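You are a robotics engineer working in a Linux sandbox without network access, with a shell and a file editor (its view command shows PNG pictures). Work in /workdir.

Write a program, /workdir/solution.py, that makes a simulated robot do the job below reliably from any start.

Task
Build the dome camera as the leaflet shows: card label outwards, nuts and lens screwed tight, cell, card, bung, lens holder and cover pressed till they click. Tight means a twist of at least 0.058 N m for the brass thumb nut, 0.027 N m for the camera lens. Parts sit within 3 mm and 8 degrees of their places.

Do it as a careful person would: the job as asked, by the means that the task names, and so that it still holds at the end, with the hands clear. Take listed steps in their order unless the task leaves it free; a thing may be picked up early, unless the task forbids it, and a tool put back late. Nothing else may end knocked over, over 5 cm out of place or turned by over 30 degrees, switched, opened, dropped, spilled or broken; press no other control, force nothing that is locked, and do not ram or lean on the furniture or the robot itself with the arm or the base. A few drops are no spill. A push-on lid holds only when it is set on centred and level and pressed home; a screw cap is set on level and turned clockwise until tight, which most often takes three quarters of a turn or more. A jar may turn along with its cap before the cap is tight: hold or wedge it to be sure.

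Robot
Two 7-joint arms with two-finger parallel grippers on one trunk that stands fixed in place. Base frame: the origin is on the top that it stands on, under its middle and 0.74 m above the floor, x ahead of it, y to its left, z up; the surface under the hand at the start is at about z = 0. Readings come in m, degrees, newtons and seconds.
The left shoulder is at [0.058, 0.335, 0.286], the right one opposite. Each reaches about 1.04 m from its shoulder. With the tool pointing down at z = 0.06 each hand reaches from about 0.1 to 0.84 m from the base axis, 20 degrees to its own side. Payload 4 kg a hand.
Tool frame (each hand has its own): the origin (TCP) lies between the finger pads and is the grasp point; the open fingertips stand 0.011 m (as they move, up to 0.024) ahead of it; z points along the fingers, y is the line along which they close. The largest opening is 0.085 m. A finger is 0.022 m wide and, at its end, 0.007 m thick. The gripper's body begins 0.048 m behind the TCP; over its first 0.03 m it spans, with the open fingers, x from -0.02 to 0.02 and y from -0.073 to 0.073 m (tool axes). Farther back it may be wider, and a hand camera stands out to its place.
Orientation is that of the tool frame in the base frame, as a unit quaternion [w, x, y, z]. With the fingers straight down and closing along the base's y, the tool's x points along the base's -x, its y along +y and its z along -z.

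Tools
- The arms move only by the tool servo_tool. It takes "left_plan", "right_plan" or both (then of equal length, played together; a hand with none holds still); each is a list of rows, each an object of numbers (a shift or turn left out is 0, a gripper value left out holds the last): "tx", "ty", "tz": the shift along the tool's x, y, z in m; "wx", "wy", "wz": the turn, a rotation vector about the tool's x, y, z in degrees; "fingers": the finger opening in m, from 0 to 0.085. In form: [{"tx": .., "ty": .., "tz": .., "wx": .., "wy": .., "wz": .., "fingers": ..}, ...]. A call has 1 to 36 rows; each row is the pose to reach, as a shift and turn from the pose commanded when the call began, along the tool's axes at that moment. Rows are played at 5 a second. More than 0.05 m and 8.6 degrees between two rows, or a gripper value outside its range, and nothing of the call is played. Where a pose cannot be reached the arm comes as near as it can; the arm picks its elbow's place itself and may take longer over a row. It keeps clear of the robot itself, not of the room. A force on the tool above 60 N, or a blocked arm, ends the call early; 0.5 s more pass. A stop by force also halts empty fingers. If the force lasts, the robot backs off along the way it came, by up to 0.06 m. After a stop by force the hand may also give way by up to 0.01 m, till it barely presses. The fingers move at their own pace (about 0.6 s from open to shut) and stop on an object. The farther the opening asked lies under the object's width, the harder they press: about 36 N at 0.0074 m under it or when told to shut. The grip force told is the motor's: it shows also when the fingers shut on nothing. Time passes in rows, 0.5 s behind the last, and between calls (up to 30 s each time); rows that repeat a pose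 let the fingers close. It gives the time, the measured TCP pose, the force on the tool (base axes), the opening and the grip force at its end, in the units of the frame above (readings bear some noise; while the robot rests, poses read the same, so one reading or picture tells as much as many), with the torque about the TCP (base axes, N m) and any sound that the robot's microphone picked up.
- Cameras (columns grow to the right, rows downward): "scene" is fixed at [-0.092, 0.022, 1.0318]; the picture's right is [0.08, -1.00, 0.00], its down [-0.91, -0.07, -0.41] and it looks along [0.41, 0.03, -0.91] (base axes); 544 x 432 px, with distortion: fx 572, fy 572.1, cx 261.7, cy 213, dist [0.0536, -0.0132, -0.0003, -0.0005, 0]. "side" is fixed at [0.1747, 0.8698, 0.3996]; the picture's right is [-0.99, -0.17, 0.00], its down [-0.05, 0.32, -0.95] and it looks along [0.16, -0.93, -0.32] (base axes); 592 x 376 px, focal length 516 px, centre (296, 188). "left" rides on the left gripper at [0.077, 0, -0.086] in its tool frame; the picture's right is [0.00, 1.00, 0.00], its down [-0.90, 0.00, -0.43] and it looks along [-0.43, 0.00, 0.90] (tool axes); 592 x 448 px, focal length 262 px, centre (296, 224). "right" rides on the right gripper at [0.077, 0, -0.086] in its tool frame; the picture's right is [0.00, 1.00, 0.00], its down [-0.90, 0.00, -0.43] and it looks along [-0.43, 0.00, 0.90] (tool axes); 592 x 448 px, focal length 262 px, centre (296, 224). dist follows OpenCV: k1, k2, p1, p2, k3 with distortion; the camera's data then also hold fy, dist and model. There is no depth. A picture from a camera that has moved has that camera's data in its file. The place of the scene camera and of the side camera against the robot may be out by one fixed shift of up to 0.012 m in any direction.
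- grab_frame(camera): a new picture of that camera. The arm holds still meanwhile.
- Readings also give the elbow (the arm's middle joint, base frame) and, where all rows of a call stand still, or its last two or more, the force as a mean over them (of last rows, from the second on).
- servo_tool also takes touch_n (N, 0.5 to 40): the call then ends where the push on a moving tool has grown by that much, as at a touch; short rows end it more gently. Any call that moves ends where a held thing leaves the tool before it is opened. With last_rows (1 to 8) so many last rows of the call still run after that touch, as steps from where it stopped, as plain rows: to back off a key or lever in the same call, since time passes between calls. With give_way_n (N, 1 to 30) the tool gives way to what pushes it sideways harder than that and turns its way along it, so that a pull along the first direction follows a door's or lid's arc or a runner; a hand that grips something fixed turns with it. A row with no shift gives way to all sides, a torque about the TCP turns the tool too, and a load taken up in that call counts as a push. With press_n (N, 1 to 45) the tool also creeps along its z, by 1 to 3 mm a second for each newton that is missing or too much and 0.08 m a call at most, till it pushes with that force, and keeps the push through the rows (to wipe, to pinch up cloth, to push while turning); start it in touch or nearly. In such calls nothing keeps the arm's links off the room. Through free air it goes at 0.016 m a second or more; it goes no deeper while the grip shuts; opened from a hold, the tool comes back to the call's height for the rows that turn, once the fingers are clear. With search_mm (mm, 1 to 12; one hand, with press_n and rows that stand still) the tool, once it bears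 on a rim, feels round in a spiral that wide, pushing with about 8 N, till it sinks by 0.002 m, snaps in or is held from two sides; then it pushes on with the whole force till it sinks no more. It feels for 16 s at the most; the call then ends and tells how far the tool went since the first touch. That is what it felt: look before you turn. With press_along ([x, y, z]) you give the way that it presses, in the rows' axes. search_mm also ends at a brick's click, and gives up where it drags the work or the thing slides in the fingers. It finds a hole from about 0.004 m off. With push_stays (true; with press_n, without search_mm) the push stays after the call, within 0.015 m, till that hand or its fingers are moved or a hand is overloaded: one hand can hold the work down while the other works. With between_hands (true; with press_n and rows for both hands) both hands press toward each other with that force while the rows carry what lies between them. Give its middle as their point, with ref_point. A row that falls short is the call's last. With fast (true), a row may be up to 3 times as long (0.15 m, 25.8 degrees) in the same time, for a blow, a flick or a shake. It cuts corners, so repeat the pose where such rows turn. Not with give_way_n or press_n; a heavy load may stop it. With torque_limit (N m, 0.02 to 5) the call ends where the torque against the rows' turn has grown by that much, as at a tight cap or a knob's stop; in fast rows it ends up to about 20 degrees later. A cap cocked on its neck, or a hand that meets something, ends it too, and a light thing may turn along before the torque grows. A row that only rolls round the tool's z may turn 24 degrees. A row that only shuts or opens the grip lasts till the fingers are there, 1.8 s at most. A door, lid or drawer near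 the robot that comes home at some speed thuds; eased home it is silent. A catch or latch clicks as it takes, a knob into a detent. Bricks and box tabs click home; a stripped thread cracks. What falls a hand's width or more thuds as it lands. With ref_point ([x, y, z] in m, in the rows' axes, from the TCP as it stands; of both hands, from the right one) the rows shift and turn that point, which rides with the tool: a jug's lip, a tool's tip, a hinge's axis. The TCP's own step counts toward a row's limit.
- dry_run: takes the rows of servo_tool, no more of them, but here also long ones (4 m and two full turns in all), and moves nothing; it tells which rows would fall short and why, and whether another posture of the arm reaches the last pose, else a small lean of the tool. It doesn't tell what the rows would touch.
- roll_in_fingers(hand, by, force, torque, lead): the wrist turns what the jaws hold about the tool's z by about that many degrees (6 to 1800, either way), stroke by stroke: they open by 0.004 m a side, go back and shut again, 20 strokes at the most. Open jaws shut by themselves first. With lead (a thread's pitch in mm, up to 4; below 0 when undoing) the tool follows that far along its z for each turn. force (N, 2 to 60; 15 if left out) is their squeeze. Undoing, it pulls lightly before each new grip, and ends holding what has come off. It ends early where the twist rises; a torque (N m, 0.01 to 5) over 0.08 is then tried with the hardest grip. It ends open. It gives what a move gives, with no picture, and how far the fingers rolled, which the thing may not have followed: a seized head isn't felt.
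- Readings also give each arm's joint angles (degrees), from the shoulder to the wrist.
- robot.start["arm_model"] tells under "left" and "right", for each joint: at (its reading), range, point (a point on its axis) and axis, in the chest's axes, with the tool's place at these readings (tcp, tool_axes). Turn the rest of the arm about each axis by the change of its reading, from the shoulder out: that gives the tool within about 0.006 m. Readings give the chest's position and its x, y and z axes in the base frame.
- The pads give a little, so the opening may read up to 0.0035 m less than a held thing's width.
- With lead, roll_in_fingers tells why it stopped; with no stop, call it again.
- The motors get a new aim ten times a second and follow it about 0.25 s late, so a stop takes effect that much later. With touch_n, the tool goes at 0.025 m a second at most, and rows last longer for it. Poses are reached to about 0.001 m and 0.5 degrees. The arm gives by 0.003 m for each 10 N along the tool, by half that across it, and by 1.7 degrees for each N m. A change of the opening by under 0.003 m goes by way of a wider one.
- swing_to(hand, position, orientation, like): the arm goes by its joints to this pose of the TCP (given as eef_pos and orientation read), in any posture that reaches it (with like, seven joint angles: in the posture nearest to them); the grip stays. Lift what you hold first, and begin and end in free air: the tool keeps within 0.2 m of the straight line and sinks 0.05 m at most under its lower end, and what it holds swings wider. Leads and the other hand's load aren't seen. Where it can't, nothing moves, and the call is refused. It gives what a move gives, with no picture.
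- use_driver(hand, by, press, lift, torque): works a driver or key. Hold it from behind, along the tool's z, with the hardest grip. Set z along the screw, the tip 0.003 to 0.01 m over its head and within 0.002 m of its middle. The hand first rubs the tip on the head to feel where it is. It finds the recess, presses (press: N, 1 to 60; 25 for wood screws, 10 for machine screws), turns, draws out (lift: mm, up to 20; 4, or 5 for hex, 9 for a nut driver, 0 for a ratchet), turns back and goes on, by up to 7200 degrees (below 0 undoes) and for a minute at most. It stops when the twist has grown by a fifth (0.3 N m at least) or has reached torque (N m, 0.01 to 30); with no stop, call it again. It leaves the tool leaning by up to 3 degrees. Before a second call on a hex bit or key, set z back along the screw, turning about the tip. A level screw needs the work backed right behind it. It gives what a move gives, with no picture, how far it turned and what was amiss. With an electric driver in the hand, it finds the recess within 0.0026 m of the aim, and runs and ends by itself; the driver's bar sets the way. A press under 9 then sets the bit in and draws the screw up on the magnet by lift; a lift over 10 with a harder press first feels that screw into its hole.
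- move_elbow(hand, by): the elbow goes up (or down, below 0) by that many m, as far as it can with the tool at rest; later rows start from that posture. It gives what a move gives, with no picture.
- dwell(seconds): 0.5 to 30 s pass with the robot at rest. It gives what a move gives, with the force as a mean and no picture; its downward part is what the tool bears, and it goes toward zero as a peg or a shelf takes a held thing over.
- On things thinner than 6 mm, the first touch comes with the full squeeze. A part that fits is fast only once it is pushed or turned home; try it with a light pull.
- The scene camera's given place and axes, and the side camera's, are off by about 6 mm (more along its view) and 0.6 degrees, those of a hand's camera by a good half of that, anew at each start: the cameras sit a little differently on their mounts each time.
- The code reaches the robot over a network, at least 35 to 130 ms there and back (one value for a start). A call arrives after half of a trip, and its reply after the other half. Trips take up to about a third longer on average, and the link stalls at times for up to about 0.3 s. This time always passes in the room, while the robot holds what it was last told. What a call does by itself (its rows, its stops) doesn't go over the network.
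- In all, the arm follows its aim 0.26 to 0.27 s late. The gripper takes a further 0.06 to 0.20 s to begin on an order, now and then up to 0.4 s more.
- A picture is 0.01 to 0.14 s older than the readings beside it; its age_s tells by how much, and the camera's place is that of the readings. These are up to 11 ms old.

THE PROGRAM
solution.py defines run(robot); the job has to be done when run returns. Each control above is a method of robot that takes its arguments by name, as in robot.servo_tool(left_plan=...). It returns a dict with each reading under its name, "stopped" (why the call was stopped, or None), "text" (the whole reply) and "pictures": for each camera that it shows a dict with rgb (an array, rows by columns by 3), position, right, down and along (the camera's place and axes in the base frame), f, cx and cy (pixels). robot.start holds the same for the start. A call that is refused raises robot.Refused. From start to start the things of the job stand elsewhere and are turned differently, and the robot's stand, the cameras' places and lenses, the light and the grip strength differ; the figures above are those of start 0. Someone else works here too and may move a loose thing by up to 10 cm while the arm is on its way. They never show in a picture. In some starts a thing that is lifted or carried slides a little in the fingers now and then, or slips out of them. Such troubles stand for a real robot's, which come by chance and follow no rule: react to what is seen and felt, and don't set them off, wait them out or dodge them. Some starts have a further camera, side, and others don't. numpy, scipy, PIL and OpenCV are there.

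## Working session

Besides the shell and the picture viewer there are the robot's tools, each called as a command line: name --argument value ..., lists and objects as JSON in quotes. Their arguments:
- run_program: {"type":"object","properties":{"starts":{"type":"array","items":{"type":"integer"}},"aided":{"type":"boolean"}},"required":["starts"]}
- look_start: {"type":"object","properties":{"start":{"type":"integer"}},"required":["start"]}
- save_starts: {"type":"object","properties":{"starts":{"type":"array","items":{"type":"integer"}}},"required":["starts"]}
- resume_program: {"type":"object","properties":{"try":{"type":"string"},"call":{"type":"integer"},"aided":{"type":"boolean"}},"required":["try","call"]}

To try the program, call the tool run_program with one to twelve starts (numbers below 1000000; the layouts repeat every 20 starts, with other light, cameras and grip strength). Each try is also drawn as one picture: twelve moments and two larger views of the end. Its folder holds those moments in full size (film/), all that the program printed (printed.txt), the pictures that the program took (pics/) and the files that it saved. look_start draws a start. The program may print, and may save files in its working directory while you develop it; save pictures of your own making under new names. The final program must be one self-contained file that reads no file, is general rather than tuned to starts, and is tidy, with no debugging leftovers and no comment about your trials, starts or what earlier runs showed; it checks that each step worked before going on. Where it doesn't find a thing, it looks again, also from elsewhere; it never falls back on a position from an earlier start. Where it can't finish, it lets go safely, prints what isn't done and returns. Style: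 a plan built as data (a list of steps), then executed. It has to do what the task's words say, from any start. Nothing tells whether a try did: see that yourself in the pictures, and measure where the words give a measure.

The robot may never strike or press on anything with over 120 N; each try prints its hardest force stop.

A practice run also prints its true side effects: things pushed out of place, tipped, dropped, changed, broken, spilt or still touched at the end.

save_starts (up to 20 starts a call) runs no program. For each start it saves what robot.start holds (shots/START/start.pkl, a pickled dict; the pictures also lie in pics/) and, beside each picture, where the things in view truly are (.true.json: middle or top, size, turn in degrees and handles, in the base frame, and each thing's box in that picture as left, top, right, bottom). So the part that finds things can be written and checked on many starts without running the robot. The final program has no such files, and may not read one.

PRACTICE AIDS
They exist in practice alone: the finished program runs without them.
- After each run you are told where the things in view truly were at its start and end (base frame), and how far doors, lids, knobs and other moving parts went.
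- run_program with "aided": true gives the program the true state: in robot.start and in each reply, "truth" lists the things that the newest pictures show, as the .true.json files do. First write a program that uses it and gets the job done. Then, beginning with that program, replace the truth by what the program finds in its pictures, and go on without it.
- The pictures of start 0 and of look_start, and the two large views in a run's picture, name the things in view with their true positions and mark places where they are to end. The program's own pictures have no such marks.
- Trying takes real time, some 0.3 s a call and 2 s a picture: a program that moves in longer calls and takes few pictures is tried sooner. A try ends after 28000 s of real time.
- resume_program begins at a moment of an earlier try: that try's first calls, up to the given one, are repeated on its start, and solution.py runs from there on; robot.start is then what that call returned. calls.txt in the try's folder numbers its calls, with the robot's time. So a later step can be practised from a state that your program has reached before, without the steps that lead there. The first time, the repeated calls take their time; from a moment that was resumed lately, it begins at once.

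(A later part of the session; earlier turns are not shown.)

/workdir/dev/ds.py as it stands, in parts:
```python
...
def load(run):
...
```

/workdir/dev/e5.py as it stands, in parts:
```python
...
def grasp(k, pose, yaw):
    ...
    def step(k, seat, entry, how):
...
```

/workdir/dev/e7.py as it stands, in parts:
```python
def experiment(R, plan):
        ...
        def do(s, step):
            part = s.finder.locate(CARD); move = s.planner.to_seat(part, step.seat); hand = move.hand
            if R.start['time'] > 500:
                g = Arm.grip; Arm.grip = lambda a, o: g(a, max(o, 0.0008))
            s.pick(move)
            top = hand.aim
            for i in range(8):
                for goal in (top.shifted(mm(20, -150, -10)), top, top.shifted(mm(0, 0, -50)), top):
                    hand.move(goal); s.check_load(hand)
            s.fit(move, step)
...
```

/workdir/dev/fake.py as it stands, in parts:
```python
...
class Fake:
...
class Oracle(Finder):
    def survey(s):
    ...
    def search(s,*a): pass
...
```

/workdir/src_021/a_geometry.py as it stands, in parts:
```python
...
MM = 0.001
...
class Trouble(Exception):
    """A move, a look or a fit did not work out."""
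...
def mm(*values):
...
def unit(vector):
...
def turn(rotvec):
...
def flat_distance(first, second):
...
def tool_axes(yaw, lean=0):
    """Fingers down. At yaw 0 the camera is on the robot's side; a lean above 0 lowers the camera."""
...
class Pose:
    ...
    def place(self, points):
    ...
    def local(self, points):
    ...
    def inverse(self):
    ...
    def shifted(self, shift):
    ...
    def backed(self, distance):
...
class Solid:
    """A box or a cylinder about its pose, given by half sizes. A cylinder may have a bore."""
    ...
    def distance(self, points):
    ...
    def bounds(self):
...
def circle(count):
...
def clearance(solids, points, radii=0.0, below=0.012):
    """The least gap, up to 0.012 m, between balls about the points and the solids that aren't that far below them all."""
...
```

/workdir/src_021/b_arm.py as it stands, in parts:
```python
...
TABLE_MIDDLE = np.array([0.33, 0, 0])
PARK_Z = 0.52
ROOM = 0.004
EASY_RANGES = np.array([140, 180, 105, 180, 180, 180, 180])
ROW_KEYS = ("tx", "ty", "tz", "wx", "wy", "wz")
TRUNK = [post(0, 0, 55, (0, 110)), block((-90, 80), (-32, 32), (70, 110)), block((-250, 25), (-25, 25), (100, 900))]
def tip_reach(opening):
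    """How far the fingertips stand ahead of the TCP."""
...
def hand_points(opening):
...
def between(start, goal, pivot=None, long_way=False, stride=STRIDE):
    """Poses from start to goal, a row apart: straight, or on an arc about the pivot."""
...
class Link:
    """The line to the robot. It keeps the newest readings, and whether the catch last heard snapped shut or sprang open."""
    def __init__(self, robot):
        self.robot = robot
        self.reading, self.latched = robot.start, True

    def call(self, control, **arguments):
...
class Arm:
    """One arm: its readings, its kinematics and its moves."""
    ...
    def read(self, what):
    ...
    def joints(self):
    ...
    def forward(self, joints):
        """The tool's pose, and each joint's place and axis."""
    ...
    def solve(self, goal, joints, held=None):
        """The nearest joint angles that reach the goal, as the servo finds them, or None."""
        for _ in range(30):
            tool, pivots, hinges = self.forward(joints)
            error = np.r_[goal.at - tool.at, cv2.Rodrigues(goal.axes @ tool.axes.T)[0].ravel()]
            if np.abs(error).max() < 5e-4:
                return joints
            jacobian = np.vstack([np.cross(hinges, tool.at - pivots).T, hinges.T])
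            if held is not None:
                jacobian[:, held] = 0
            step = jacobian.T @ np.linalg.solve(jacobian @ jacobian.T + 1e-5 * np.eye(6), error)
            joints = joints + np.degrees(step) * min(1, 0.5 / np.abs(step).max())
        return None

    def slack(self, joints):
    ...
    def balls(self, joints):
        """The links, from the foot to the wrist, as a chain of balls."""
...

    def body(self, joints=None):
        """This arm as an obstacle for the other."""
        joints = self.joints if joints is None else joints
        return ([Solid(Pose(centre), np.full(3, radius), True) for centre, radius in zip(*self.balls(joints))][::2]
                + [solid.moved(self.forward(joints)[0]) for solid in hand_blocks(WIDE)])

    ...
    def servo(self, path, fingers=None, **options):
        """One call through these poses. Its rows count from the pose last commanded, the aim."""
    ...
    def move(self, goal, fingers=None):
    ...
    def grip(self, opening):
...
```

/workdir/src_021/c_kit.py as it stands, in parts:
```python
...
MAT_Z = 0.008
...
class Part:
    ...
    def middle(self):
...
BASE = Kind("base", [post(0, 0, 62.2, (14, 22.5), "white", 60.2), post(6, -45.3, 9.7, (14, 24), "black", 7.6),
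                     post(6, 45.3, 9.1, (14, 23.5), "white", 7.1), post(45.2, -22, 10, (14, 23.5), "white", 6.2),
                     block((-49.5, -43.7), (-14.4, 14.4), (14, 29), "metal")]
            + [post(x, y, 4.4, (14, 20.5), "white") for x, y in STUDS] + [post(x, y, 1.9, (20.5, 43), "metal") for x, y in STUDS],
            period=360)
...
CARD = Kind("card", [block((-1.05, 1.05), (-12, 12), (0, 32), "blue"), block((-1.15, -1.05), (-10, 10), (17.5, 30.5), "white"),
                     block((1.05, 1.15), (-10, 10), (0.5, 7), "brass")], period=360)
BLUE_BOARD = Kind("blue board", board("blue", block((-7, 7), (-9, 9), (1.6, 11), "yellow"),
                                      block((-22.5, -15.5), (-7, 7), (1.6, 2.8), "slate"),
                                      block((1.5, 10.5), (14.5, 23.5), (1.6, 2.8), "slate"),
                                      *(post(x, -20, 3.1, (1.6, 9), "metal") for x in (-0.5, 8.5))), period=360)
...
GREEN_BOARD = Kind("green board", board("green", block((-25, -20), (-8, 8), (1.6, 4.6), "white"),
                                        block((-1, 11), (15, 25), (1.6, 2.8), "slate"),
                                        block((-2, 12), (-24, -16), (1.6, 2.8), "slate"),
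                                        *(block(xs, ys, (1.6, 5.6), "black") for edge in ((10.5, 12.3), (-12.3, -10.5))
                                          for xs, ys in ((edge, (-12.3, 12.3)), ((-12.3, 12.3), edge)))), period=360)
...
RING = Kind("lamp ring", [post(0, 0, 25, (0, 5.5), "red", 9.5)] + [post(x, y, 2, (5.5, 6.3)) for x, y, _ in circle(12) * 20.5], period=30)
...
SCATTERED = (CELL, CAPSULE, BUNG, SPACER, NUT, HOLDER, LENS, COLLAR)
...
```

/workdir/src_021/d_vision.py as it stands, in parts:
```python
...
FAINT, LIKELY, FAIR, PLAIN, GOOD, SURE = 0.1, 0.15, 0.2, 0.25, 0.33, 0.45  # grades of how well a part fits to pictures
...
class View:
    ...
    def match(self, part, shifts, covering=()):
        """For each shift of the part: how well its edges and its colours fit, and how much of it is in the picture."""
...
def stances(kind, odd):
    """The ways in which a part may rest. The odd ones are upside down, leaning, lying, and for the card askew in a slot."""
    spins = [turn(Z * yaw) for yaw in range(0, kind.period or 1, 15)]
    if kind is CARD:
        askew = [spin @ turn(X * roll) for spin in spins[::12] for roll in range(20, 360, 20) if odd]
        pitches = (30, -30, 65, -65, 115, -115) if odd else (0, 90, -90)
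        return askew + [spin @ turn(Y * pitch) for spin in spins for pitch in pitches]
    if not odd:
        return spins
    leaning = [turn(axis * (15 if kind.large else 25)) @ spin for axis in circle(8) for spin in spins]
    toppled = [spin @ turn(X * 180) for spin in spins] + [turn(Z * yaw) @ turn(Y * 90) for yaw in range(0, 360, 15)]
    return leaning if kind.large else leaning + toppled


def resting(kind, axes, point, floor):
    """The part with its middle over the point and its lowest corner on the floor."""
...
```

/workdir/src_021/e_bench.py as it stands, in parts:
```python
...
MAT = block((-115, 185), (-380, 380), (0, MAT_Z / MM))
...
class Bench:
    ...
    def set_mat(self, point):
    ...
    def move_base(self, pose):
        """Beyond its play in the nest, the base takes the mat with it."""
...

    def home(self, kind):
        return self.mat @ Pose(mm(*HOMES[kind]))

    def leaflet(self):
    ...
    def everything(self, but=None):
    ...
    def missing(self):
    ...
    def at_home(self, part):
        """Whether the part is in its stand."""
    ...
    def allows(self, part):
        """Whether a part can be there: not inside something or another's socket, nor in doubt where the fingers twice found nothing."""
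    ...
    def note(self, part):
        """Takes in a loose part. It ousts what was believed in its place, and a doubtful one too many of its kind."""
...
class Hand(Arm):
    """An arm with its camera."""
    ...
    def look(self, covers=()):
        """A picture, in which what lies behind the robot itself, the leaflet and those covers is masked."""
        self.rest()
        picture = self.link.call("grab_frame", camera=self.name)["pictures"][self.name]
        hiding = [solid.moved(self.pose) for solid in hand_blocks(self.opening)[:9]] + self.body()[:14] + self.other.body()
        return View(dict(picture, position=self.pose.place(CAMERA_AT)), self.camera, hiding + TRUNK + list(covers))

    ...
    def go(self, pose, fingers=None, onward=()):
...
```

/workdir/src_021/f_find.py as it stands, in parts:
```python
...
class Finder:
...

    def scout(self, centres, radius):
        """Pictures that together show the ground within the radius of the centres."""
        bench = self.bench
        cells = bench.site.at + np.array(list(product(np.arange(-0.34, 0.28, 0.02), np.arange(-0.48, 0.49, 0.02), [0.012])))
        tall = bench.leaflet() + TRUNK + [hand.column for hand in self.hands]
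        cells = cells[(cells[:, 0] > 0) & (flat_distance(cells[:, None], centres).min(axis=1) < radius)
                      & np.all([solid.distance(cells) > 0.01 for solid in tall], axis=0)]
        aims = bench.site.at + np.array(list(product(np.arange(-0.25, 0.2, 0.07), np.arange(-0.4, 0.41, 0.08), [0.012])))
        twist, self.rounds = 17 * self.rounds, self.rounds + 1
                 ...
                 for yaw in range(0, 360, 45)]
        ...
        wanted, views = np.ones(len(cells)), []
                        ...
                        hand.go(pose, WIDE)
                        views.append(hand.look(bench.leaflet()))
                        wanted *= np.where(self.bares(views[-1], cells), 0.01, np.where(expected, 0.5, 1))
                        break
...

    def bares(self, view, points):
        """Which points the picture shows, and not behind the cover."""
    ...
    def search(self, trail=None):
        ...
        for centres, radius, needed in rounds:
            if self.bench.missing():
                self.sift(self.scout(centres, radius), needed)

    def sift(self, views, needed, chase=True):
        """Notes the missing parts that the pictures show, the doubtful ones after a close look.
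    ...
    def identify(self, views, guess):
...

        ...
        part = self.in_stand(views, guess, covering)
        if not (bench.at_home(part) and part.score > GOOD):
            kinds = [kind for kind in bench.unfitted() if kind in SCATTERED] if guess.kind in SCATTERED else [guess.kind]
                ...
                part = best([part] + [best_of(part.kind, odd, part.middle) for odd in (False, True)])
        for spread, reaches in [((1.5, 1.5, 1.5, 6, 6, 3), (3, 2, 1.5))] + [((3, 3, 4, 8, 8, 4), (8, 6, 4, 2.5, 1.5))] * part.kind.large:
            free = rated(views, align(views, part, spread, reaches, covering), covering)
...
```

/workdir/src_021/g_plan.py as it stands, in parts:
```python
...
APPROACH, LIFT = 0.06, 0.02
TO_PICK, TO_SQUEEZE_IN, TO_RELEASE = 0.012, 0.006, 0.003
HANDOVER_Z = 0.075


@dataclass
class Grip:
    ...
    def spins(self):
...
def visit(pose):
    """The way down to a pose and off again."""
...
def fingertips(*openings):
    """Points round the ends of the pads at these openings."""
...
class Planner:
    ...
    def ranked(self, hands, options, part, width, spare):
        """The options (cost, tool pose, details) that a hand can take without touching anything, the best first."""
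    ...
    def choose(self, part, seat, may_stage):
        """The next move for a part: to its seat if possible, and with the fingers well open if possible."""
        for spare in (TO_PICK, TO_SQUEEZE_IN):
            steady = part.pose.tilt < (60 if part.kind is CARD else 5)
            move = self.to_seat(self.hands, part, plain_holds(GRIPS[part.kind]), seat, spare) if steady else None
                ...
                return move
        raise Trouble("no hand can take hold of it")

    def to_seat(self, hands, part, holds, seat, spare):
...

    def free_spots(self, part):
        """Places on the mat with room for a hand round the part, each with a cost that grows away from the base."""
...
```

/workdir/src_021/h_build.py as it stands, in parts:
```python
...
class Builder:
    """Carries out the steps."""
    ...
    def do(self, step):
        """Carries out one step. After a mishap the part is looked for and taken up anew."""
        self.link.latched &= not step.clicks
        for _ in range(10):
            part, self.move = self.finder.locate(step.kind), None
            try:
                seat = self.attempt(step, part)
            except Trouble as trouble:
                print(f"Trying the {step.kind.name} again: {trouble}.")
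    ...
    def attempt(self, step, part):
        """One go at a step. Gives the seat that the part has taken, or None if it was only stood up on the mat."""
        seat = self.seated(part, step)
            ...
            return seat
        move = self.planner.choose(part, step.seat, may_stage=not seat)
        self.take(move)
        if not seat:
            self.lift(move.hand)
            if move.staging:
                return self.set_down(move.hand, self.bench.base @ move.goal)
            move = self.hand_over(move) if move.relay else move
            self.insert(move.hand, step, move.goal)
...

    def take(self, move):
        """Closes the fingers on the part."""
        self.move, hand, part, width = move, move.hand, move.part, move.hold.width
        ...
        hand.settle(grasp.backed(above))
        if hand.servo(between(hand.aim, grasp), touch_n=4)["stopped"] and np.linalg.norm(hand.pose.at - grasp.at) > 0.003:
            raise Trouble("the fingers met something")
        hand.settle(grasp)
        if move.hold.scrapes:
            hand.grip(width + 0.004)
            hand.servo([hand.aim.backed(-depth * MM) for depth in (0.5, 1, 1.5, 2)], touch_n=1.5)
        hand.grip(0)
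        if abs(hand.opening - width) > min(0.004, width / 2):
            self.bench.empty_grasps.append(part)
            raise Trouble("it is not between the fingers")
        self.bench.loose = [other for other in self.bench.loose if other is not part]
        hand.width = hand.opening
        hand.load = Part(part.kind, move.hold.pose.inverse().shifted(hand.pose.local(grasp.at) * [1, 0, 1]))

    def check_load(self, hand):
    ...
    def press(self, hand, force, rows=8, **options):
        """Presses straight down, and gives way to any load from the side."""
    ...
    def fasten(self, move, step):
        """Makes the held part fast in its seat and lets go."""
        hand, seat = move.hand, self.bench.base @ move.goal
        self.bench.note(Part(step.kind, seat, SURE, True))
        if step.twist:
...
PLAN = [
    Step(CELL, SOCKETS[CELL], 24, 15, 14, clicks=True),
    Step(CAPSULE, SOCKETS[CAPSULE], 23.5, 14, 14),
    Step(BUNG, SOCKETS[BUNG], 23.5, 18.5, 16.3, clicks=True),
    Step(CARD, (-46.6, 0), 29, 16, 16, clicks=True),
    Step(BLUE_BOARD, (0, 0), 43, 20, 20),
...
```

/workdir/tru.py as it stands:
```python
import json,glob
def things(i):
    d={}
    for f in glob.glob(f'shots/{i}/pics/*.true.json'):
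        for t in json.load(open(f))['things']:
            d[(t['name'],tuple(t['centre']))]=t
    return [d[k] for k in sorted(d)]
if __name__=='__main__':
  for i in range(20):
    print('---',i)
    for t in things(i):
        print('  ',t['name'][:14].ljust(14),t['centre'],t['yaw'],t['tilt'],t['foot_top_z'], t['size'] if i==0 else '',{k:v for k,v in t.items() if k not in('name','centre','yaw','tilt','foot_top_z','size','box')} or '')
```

```bash
cd /workdir; cat > dev/t20.py <<'EOF'
from fake import *
import re
for run in sys.argv[1:]:
    f=open(f'runs/{run}/meta.pkl','rb');st=pickle.load(f);ms=[]
    while True:
        try: ms.append(pickle.load(f))
        except EOFError: break
    class R: start=st
    l=Link(R);A={h:Arm(l,h,list) for h in('left','right')};seen=set()
    for line in open(f'runs/{run}/log.txt'):
        m=re.match(r'(\d+) t\d+ servo (.) \d+ .*?p \[(.*?)\] yaw (\S+) tilt (\S+).*op (\S+) .*would meet (.*?);',line)
        if not m or (m[3][:12],m[7]) in seen: continue
        seen.add((m[3][:12],m[7]))
        rd=[q for q in ms if q['call']<int(m[1])][-1]['reading'];l.reading=rd;h='left' if m[2]=='l' else 'right';a=A[h];o=A['left' if h=='right' else 'right']
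        j=a.joints
        for p in between(a.pose,Pose(np.array(m[3].split(),float)/1e3,tool_axes(float(m[4])))): j=a.solve(p,j)
        c,r=a.balls(j);pts=a.forward(j)[0].place(hand_points(float(m[6])/1e3));body=o.body()
        def gap(sol,P,R=0): 
            g=[((s.distance(P)-R).min(),i,(s.distance(P)-R).argmin()) for i,s in enumerate(sol)];x=min(g);return '%.0f (solid %d, pt %s)'%(x[0]*1e3,x[1],x[2] if np.ndim(R) else a.forward(j)[0].local(P[x[2]]).round(3))
        print(run,m[1],m[7],m[3],j.round(),'other',o.joints.round(),'\n   links-other',gap(body,c[14:],r[14:]),'hand-other',gap(body+[o.column],pts),'links-trunk',gap(TRUNK,c[14:],r[14:]),'hand-trunk',gap(TRUNK,pts))
EOF
cd dev; python t20.py $(cd ../runs; grep -l "would meet" 019*/log.txt 021*/log.txt | cut -d/ -f1) 2>&1 | cut -c1-220 | head -40; cd ..; awk '/^760 /{f=1} f' runs/021_start214/log.txt | grep -vE "PIC|dwell|TROUBLE in travel" | sed -E 's/ +/ /g; s/servo //; s/F \[.*op/op/; s/left hand out of.*\(row/(row/' | cut -c1-130 | head -24
```

```text
019_start17 112 the other arm 140.1 215.8 146.  [  72.   42.  -18.   77.   14.   63. -274.] other [  9.  25.   7. 108.  -4.  47.  -1.] 
   links-other -5 (solid 9, pt 21) hand-other 8 (solid 7, pt [ 0.054  0.046 -0.154]) links-trunk 73 (solid 2, pt 14) hand-trunk 135 (solid 1, pt [ 0.016 -0.073 -0.027])
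019_start7 464 the robot's body  155.6 -305.7  104.  [ 110.   15.  124.  162.  -26.   28. -172.] other [ 13.  -2.  21.  69.   1. 113. -38.] 
   links-other 443 (solid 11, pt 9) hand-other 499 (solid 6, pt [ 0.09   0.046 -0.13 ]) links-trunk 137 (solid 2, pt 9) hand-trunk 210 (solid 2, pt [ 0.09   0.046 -0.13 ])
021_start201 106 the other arm 137.5 215.7 143.8 [  61.   47.  -40.   77.   31.   67. -286.] other [ -3.  25. -10. 108.   5.  47.  -9.] 
   links-other 14 (solid 8, pt 21) hand-other 14 (solid 6, pt [ 0.078  0.046 -0.13 ]) links-trunk 107 (solid 2, pt 15) hand-trunk 133 (solid 1, pt [ 0.016 -0.073 -0.027])
021_start214 750 the other arm  110.4 -205.   103.5 [ 73.  44. -20.  83.  16.  56. -37.] other [-41.  -0. -40.  68.  -0. 113.  62.] 
   links-other 30 (solid 8, pt 21) hand-other 7 (solid 6, pt [ 0.09   0.046 -0.19 ]) links-trunk 59 (solid 2, pt 14) hand-trunk 137 (solid 1, pt [-0.056 -0.016 -0.077])
021_start214 752 the other arm  110.4 -204.9  103.5 [ 73.  44. -20.  83.  16.  56. -37.] other [-41.  -0. -40.  68.  -0. 113.  62.] 
   links-other 30 (solid 8, pt 21) hand-other 7 (solid 6, pt [ 0.09   0.046 -0.19 ]) links-trunk 59 (solid 2, pt 14) hand-trunk 137 (solid 1, pt [-0.056 -0.016 -0.077])
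021_start214 816 the other arm  111.8 -204.   117.7 [ 73.  43. -21.  83.  17.  57. -37.] other [-41.  -0. -40.  68.  -0. 113.  62.] 
   links-other 31 (solid 8, pt 21) hand-other 9 (solid 6, pt [ 0.09   0.046 -0.19 ]) links-trunk 61 (solid 2, pt 14) hand-trunk 142 (solid 2, pt [-0.056 -0.016 -0.122])
021_start214 825 the other arm  127.2 -216.3  178.2 [ 80.  39.  -4.  75.   3.  66. -55.] other [-41.  -0. -40.  68.  -0. 113.  62.] 
   links-other 28 (solid 8, pt 21) hand-other 12 (solid 6, pt [-0.     0.067 -0.095]) links-trunk 35 (solid 2, pt 12) hand-trunk 162 (solid 2, pt [-0.056 -0.016 -0.122])
021_start214 867 the robot's body  178.2 -272.1  124.  [ 70.  52. -19.  62.  16.  68. -28.] other [-41.  -0. -40.  68.  -0. 113.  62.] 
   links-other 28 (solid 8, pt 21) hand-other 6 (solid 38, pt [-0.01   0.074 -0.095]) links-trunk 83 (solid 2, pt 7) hand-trunk 222 (solid 1, pt [-0.056 -0.016 -0.077])
021_start217 118 the other arm 146.7 218.8 138.4 [ 63.  47. -35.  76.  27.  65.  77.] other [   9.   -2.   19.   69.    1.  113. -117.] 
   links-other 38 (solid 8, pt 21) hand-other 8 (solid 6, pt [ 0.09   0.046 -0.19 ]) links-trunk 107 (solid 2, pt 15) hand-trunk 136 (solid 1, pt [ 0.016 -0.073 -0.027])
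760 t1572 l 5 p [ 110.4 -204.9 103.4] yaw 120.0 tilt 0.2 op 85.0 g 0 j3 -19 j7 -37 (row 1: the arm would meet the other arm; short
761 t1576 l 13 p [ 143.3 -124.5 151.7] yaw 44.9 tilt 0.4 op 85.0 g 0 j3 -42 j7 30 
762 t1578 l 5 p [ 131.3 -111.1 138.6] yaw 7.2 tilt 0.3 op 85.0 g 0 j3 -51 j7 59 
763 t1580 l 7 p [120.2 -95.6 62.6] yaw -30.0 tilt 0.2 op 85.0 g 0 j3 -53 j7 83 
766 t1584 l 5 p [137.3 -95.8 125.2] yaw -17.1 tilt 19.3 op 85.0 g 0 j3 -62 j7 95 
767 t1586 l 6 p [157.1 -93.7 41.2] yaw 0.0 tilt 45.0 op 85.0 g 0 j3 -62 j7 102 
# identify 2 views: nut [115.4 -95.2 5. ] tilt 0 yaw 0.0 s 0.64 ERR [ 0.4 -0.2 0. ] true tilt 0 yaw -6 cpu 0.3
# seated no cpu 0.0
# choose left grasp [115.4 -95.2 29.2] yaw 0 tilt 0 goal [-20. 20. 35.2] yaw 15 tilt 0 cpu 0.1
770 t1590 l 8 p [116. -94.1 123.8] yaw 0.1 tilt 0.1 op 25.7 g 0 j3 -49 j7 64 
771 t1591 l 1 p [115.9 -94.8 89. ] yaw 0.0 tilt 0.2 op 25.7 g 0 j3 -46 j7 61 
772 t1592 l 2 p [114.8 -94.6 39.4] yaw 0.1 tilt 0.1 op 25.7 g 0 j3 -41 j7 57 
# shift_of [0.2 0.4 0. ] score 0.53 ERR [0.6 0.2 0. ] true tilt 0 yaw -6 cpu 0.0
775 t1595 l 1 p [114.7 -94.8 38.8] yaw 0.0 tilt 0.2 op 25.7 g 0 j3 -41 j7 57 
776 t1596 l 1 p [116.3 -94.7 40.3] yaw 0.1 tilt 0.2 op 25.7 g 0 j3 -41 j7 57 
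777 t1596 l 1 p [115. -94.8 40.2] yaw 0.0 tilt 0.2 op 25.7 g 0 j3 -41 j7 57 
778 t1597 l 1 {'touch_n': 4} p [114.9 -93.7 29.3] yaw 0.0 tilt 0.2 op 25.7 g 0 j3 -40 j7 56 
779 t1598 l 1 p [115.2 -93.7 29.2] yaw 0.0 tilt 0.2 op 25.7 g 0 j3 -40 j7 56 
780 t1599 l 1 p [115.2 -95.5 29.4] yaw 0.0 tilt 0.2 op 25.7 g 0 j3 -40 j7 56 
781 t1600 l 1 p [115.1 -94.3 29. ] yaw 0.0 tilt 0.2 op 25.7 g 0 j3 -40 j7 56 
782 t1601 l 1 p [116.3 -94.6 29.3] yaw 0.0 tilt 0.2 op 25.7 g 0 j3 -40 j7 56 
783 t1602 l 2 p [116.2 -94.6 29.2] yaw 0.0 tilt 0.2 op 13.9 g 24 j3 -40 j7 56 
# take width 13.9 foot -0.0 cpu 0.2
784 t1604 l 1 {'touch_n': 12} p [116.2 -95. 50. ] yaw 0.0 tilt 0.2 op 13.9 g 24 j3 -42 j7 58 
```

```bash
cd /workdir; python - <<'EOF'
def sub(path, old, new, count=1):
    s=open(path).read()
    assert s.count(old)>=1, (path, old)
    if count==1: assert s.count(old)==1, ('many', path, old)
    open(path,'w').write(s.replace(old,new))
A,D,E,F,P,B=['src/'+n+'.py' for n in 'b_arm d_vision e_bench f_find g_plan h_build'.split()]

# margin to the other arm
sub(A,'''    def body(self, joints=None):
        """This arm as an obstacle for the other."""
        joints = self.joints if joints is None else joints
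        return ([Solid(Pose(centre), np.full(3, radius), True) for''','''    def body(self, joints=None, berth=0.012):
        """This arm as an obstacle for the other, which has to give its links a berth."""
        joints = self.joints if joints is None else joints
        return ([Solid(Pose(centre), np.full(3, radius + berth), True) for''')
sub(E,'self.body()[:14] + self.other.body()','self.body(berth=0)[:14] + self.other.body(berth=0)')

# patience
sub(A,'''        self.reading, self.latched = robot.start, True
''','''        self.reading, self.latched, self.since = robot.start, True, robot.start["time"]

    @property
    def overdue(self):
        """Whether the work in hand has gone on for too long."""
        return self.reading["time"] > self.since + PATIENCE
''')
sub(A,'''PARK_Z = 0.52
''','''PARK_Z = 0.52
PATIENCE = 1200
''')
sub(F,'''            if self.bench.missing():
                self.sift(self.scout(centres, radius), needed)
''','''            if self.bench.missing() and not self.hands[0].link.overdue:
                self.sift(self.scout(centres, radius, needed == FAIR), needed)
''')
sub(B,'''        self.link.latched &= not step.clicks
        for _ in range(10):
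            part, self.move''','''        self.link.latched &= not step.clicks
        self.link.since = self.link.reading["time"]
        for _ in range(12):
            if self.link.overdue:
                break
            part, self.move''')

# masks while scouting
sub(F,'''    def scout(self, centres, radius):
        """Pictures that together show the ground within the radius of the centres."""
        bench = self.bench
''','''    def scout(self, centres, radius, thorough=False):
        """Pictures that together show the ground within the radius of the centres.

        The blue board looks much like the card, so unless the look is thorough it is masked.
        """
        bench = self.bench
        masks = bench.leaflet() + [solid for part in bench.loose for solid in part.solids()
                                   if part.kind is BLUE_BOARD and CARD in bench.missing() and not thorough]
''')
sub(F,'views.append(hand.look(bench.leaflet()))','views.append(hand.look(masks))')
sub(F,'''                        wanted *= np.where(self.bares(views[-1], cells), 0.01,''','''                        wanted *= np.where(self.bares(views[-1], cells), 0.01,''')
sub(F,'bench.at_home(part) and part.score > GOOD','bench.at_home(part) and part.score > SURE')
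sub(F,'''        for spread, reaches in [((1.5, 1.5, 1.5, 6, 6, 3), (3, 2, 1.5))] + [((3, 3, 4, 8, 8, 4), (8, 6, 4, 2.5, 1.5))] * part.kind.large:''',
'''        for spread, reaches in [((1.5, 1.5, 1.5, 6, 6, 3), (3, 2, 1.5))] + [((3, 3, 4, 8, 8, 4), (8, 6, 4, 2.5, 1.5))] * (part.kind not in SCATTERED):''')

# stances
sub(D,'''The odd ones are upside down, leaning, lying, and for the card askew in a slot."""''','''The odd ones are upside down, leaning, lying, and for the card askew or on edge."""''')
sub(D,'''        pitches = (30, -30, 65, -65, 115, -115) if odd else (0, 90, -90)
        return askew + [spin @ turn(Y * pitch) for spin in spins for pitch in pitches]
''','''        on_edge = [spin @ turn(Y * pitch) @ turn(X * roll) for spin in spins[::2] for pitch in (0, 45, -45) for roll in (90, -90) if odd]
        pitches = (30, -30, 65, -65, 115, -115) if odd else (0, 90, -90)
        return askew + on_edge + [spin @ turn(Y * pitch) for spin in spins[::1 + odd] for pitch in pitches]
''')
sub(D,'''    leaning = [turn(axis * (15 if kind.large else 25)) @ spin for axis in circle(8) for spin in spins]
    toppled = [spin @ turn(X * 180) for spin in spins] + [turn(Z * yaw) @ turn(Y * 90) for yaw in range(0, 360, 15)]
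    return leaning if kind.large else leaning + toppled
''','''    leans = (15, 30, 45, 60) if kind is RING else (15, 35) if kind.large else (25,)
    leaning = [turn(axis * lean) @ spin for lean in leans for axis in circle(12 if kind is RING else 8) for spin in spins[::1 + kind.large]]
    toppled = [spin @ turn(X * 180) for spin in spins] + [turn(Z * yaw) @ turn(Y * 90) for yaw in range(0, 360, 15)]
    return leaning if kind.large else leaning + toppled
''')

# card on edge
sub(P,'steady = part.pose.tilt < (60 if part.kind is CARD else 5)','steady = part.pose.tilt < 5 or part.kind is CARD')

# mat edge by touch, base by the hand
sub(E,'''    def home(self, kind):''','''    def feel_base(self, point):
        """A part held in its socket tells that the base's middle is about there, if the base was dragged along."""
        offset = (point - self.base.at) * [1, 1, 0]
        self.move_base(self.base.shifted(unit(offset) * max(0, np.linalg.norm(offset) - 0.0015)))

    def feel_mat(self, points):
        """A hand with these points has met something. If the mat's edge is near, the mat has crept up to them."""
        low = MAT.pose.local(self.mat.local(points[points[:, 2] < MAT_Z + 0.002]))
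        beyond = min((low - np.clip(low, -MAT.half, MAT.half)) * [1, 1, 0], key=np.linalg.norm, default=X)
        if np.linalg.norm(beyond) < 0.008:
            self.set_mat(self.mat.at + beyond + unit(beyond) * 0.001)

    def home(self, kind):''')
sub(B,'''np.linalg.norm(hand.pose.at - grasp.at) > 0.003:
''','''np.linalg.norm(hand.pose.at - grasp.at) > 0.003:
            self.bench.feel_mat(hand.pose.place(fingertips(opening)))
''')
sub(B,'''        hand, seat = move.hand, self.bench.base @ move.goal
        self.bench.note(''','''        hand = move.hand
        self.bench.feel_base((hand.pose @ hand.load.pose).at - self.bench.base.axes @ move.goal.at)
        seat = self.bench.base @ move.goal
        self.bench.note(''')

# gentle scrape after a miss
sub(B,'''        if move.hold.scrapes:
            hand.grip(width + 0.004)
            hand.servo([hand.aim.backed(-depth * MM) for depth in (0.5, 1, 1.5, 2)], touch_n=1.5)
        hand.grip(0)
        if abs(hand.opening - width) > min(0.004, width / 2):
            self.bench.empty_grasps.append(part)
            raise Trouble("it is not between the fingers")
        self.bench.loose = [other for other in self.bench.loose if other is not part]
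        hand.width = hand.opening
        hand.load = Part(part.kind, move.hold.pose.inverse().shifted(hand.pose.local(grasp.at) * [1, 0, 1]))
''','''        closed = self.scrape(hand, part, width) if move.hold.scrapes else hand.grip(0) and hand.pose
        if abs(hand.opening - width) > min(0.0035, width / 2):
            self.bench.empty_grasps.append(part)
            raise Trouble("it is not between the fingers")
        self.bench.loose = [other for other in self.bench.loose if other is not part]
        hand.width = hand.opening
        hand.load = Part(part.kind, move.hold.pose.inverse().shifted(closed.local(grasp.at) * [1, 0, 1]))

    def scrape(self, hand, part, width):
        """Closes the fingers along the ground on a thin part. Gives the pose in which they met it.

        After they have ridden over it, they bear down, and squeeze but lightly till it is off the ground.
        """
        misses = sum(other.kind is part.kind for other in self.bench.empty_grasps)
        hand.grip(width + 0.004)
        hand.servo([hand.aim.backed(-depth * MM) for depth in (0.5, 1, 1.5, 2)], touch_n=1.5)
        if not misses:
            hand.grip(0)
            return hand.pose
        force = 5 + 7 * (misses % 2 == 0)
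        self.press(hand, force)
        hand.servo([hand.aim] * 3, width - 0.0012, press_n=force)
        closed = hand.pose
        hand.move(hand.aim.backed(0.008))
        hand.grip(width - 0.005)
        return closed
''')
sub(B,'''        closed = self.scrape(hand, part, width) if move.hold.scrapes else hand.grip(0) and hand.pose
        if abs(hand.opening - width) > min(0.0035, width / 2):''','''        closed = self.close_on(hand, part, move.hold)
        if abs(hand.opening - width) > min(0.004, width / 2):''')
sub(B,'''    def scrape(self, hand, part, width):
        """Closes the fingers along the ground on a thin part. Gives the pose in which they met it.

        After they have ridden over it, they bear down, and squeeze but lightly till it is off the ground.
        """
        misses = sum(other.kind is part.kind for other in self.bench.empty_grasps)
        hand.grip(width + 0.004)
        hand.servo([hand.aim.backed(-depth * MM) for depth in (0.5, 1, 1.5, 2)], touch_n=1.5)
        if not misses:
            hand.grip(0)
            return hand.pose
        force = 5 + 7 * (misses % 2 == 0)
        self.press(hand, force)
        hand.servo([hand.aim] * 3, width - 0.0012, press_n=force)
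        closed = hand.pose
        hand.move(hand.aim.backed(0.008))
        hand.grip(width - 0.005)
        return closed
''','''    def close_on(self, hand, part, hold):
        """Closes the fingers, along the ground if the part is thin. Gives the pose in which they met it.

        After they have ridden over a thin part, they bear down, and squeeze but lightly till it is off the ground.
        """
        misses = sum(other.kind is part.kind for other in self.bench.empty_grasps)
        if hold.scrapes:
            hand.grip(hold.width + 0.004)
            hand.servo([hand.aim.backed(-depth * MM) for depth in (0.5, 1, 1.5, 2)], touch_n=1.5)
        if not (hold.scrapes and misses):
            hand.grip(0)
            return hand.pose
        force = 5 if misses % 2 else 12
        self.press(hand, force)
        hand.servo([hand.aim] * 3, hold.width - 0.0012, press_n=force)
        closed = hand.pose
        hand.move(hand.aim.backed(0.008))
        hand.grip(hold.width - 0.0052)
        return closed
''')
sub(B,'''        """Closes the fingers on the part."""''','''        """Takes hold of the part."""''')

# shove
sub(P,'''        """The next move for a part: to its seat if possible, and with the fingers well open if possible."""''',
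'''        """The next move for a part, or None: to its seat if possible, and with the fingers well open if possible."""''')
sub(P,'''        raise Trouble("no hand can take hold of it")
''','''        return None
''')
sub(P,'''    def free_spots(self, part):''','''    def to_drag(self, part):
        """A hand, its pose with the shut fingertips over the part, and the shift that draws the part best into the open."""
        solids = [solid for solid in self.bench.everything(part) if solid.bounds[1][2] > part.middle[2] - 0.006]
        corners, shape = part.pose.place(part.kind.corners), hand_points(0)
        top = np.r_[part.middle[:2], corners[:, 2].max() + 0.002]
        options = [(abs(lean) / 10, Pose(top, tool_axes(yaw, lean)).backed(tip_reach(0) + abs(lean) * 0.0002), None)
                   for yaw in range(0, 360, 30) for lean in (0, 25, -25)]

        def openness(shift):
            return sum(clearance(solids, np.array([part.middle + shift * share]), part.kind.radius + 0.01) for share in (0.5, 1, 2))

        for hand, pose, _ in self.ranked(self.hands, options, part, 0, 0):
            for shift in sorted(circle(12) * DRAG, key=openness, reverse=True)[:4]:
                if clearance(solids, pose.shifted(shift - Z * 0.002).place(shape), below=0) > 0:
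                    return hand, pose, shift
        raise Trouble("no hand can get at it")

    def free_spots(self, part):''')
sub(P,'''HANDOVER_Z = 0.075
''','''HANDOVER_Z = 0.075
DRAG = 0.025
''')
sub(B,'''        move = self.planner.choose(part, step.seat, may_stage=not seat)
        self.take(move)
''','''        move = self.planner.choose(part, step.seat, may_stage=not seat)
        if move is None and (seat or flat_distance(part.middle, self.bench.base.at) < BASE.radius):
            raise Trouble("no hand can take hold of it")
        if move is None:
            return self.drag(part)
        self.take(move)
''')
sub(B,'''Gives the seat that the part has taken, or None if it was only stood up on the mat."""''','''Gives the seat that the part has taken, or None if it was only brought into a handier place."""''')
sub(B,'''    def take(self, move):''','''    def drag(self, part):
        """Draws a part that no hand can take hold of into the open, under the fingertips."""
        hand, pose, shift = self.planner.to_drag(part)
        hand.go(pose.backed(APPROACH), 0, visit(pose))
        hand.move(pose)
        hand.servo([pose.shifted(-Z * depth) for depth in np.arange(0.002, part.kind.height + part.kind.radius, 0.002)[:20]], touch_n=1.5)
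        hand.servo([hand.aim.shifted(shift * share) for share in np.linspace(0.1, 1, 10)], touch_n=6)
        hand.move(hand.aim.shifted(Z * APPROACH))
        self.bench.loose.remove(part)
        self.finder.search(np.array([part.middle + shift / 2]))

    def take(self, move):''')
EOF
./build; cat > dev/t21.py <<'EOF'
# planner on hand-made odd poses
from fake import *
import fake
fake.Finder=Oracle;Hand.look=lambda *a:None
def case(layout,kind,nfit,axes,rel,floor=MAT_Z):
    f=Fake(layout);Oracle.fake=f;B=Builder(f);B.finder.survey();b=B.bench
    b.fitted=[Part(s.kind,s.seat) for s in PLAN[:nfit]];b.loose=[p for p in b.loose if p.kind is not kind and p.kind not in [s.kind for s in PLAN[:nfit]]]
    p=resting(kind,axes,f.b+mm(*rel,0),floor);b.loose.append(p);t=time.time();m=B.planner.choose(p,PLAN[nfit].seat,True)
    if m: print(kind.name,rel,'z %.0f'%(p.middle[2]*1e3),m.hand.name,'tool tilt %.0f'%(180-m.grasp.tilt),'staging',m.staging,'relay',bool(m.relay),'seat tool tilt %.0f'%(180-(m.goal@m.hold.pose).tilt),'allowed',b.allows(p),'cpu %.1f'%(time.time()-t))
    else:
        try: h,pose,sh=B.planner.to_drag(p);print(kind.name,rel,'DRAG',h.name,pose.at-f.b,sh,'allowed',b.allows(p),'cpu %.1f'%(time.time()-t))
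        except Trouble as e: print(kind.name,rel,e)
case(1,RING,13,turn(X*46),(9,-67))
case(9,RING,13,turn(X*46),(4,-66))
case(9,RING,13,turn(X*46),(4,-78))
case(14,CARD,3,turn(X*90),(-55,221))
case(14,CARD,3,turn(X*-90),(-55,221))
case(8,CARD,3,turn(X*90),(-54,255))
case(11,CARD,3,turn(Z*90)@turn(Y*45)@turn(X*90),(-65,225))
case(11,CARD,3,turn(Y*90),(-65,220))
case(11,CARD,3,turn(X*180),(-65,180))
case(2,BLUE_BOARD,4,turn(X*-25),(10,88))
case(2,GREEN_BOARD,8,turn(X*15),(15,215))
EOF
cd dev; python t21.py
```

```text
2014 solution.py
lamp ring (9, -67) z 28 right tool tilt 6 staging True relay False seat tool tilt 30 allowed True cpu 23.5
lamp ring (4, -66) z 28 right tool tilt 6 staging True relay False seat tool tilt 30 allowed True cpu 26.5
lamp ring (4, -78) z 28 left tool tilt 36 staging True relay False seat tool tilt 0 allowed True cpu 18.4
card (-55, 221) z 20 right tool tilt 60 staging False relay False seat tool tilt 30 allowed True cpu 0.9
card (-55, 221) DRAG right [-0.055   0.221   0.0582] [-0.    -0.025  0.   ] allowed True cpu 2.7
card (-54, 255) DRAG right [-0.054   0.255   0.0582] [ 0.0125 -0.0217  0.    ] allowed True cpu 4.2
card (-65, 225) DRAG left [-0.065   0.225   0.0527] [-0.    -0.025  0.   ] allowed True cpu 4.7
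card (-65, 220) DRAG left [-0.065   0.22    0.0365] [0.025 0.    0.   ] allowed True cpu 4.5
card (-65, 180) DRAG left [-0.065   0.18    0.0662] [-0.0217  0.0125  0.    ] allowed True cpu 3.4
blue board (10, 88) z 25 right tool tilt 25 staging True relay False seat tool tilt 0 allowed True cpu 0.1
green board (15, 215) z 18 left tool tilt 15 staging True relay False seat tool tilt 0 allowed True cpu 0.1
```

```bash
cd /workdir; ls; ls src dev runs; wc -l src/*; nproc
```

```text
__pycache__
build
dev
lg
lx
pics
runs
shots
solution.py
src
src_019
src_021
src_old1
src_old2
src_old3
start0
tru.py
v
dev:
b1.py
b2.py
c1.py
c2.py
c3.py
c4.py
c5.py
c6.py
cv0.py
drop.py
ds.py
e1.py
e2.py
e3.py
e4.py
e5.py
e6.py
e7.py
e8.py
f1.py
fake.py
fakedev.py
fit0.py
g1.py
g2.py
inj.py
ins.py
lib0.py
mont.py
rec.py
run1.py
sc.py
see.py
slide.py
t1.py
t10.py
t11.py
t12.py
t13.py
t14.py
t15.py
t2.py
t20.py
t21.py
t3.py
t4.py
t5.py
t6.py
t7.py
t8.py
t9.py
tab.py
v1.py
v2.py
vx.py
x1.py

runs:
002_start0
003_start0
004_start20
005_start13
005_start6
006_start0
006_start10
006_start12
006_start16
006_start17
006_start19
006_start3
006_start7
007_start25
007_start42
007_start5
008_start25
009_start25
010_start20
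010_start22
010_start25
010_start40
010_start42
010_start45
010_start60
010_start62
011_start0
011_start1
011_start11
011_start14
011_start2
011_start4
011_start8
011_start9
012_start1
013_start9
014_start4
015_start1
016_start1
017_start1
018_start10
018_start12
018_start13
018_start15
018_start16
018_start17
018_start18
018_start19
018_start3
018_start5
018_start6
018_start7
019_start10
019_start12
019_start13
019_start15
019_start16
019_start17
019_start18
019_start19
019_start3
019_start5
019_start6
019_start7
020_start0
020_start10
020_start17
020_start5
021_start200
021_start201
021_start202
021_start204
021_start205
021_start206
021_start208
021_start209
021_start211
021_start214
021_start216
021_start217

src:
a_geometry.py
b_arm.py
c_kit.py
d_vision.py
e_bench.py
f_find.py
g_plan.py
h_build.py
   145 src/a_geometry.py
   364 src/b_arm.py
   152 src/c_kit.py
   276 src/d_vision.py
   177 src/e_bench.py
   273 src/f_find.py
   273 src/g_plan.py
   354 src/h_build.py
  2014 total
2
```

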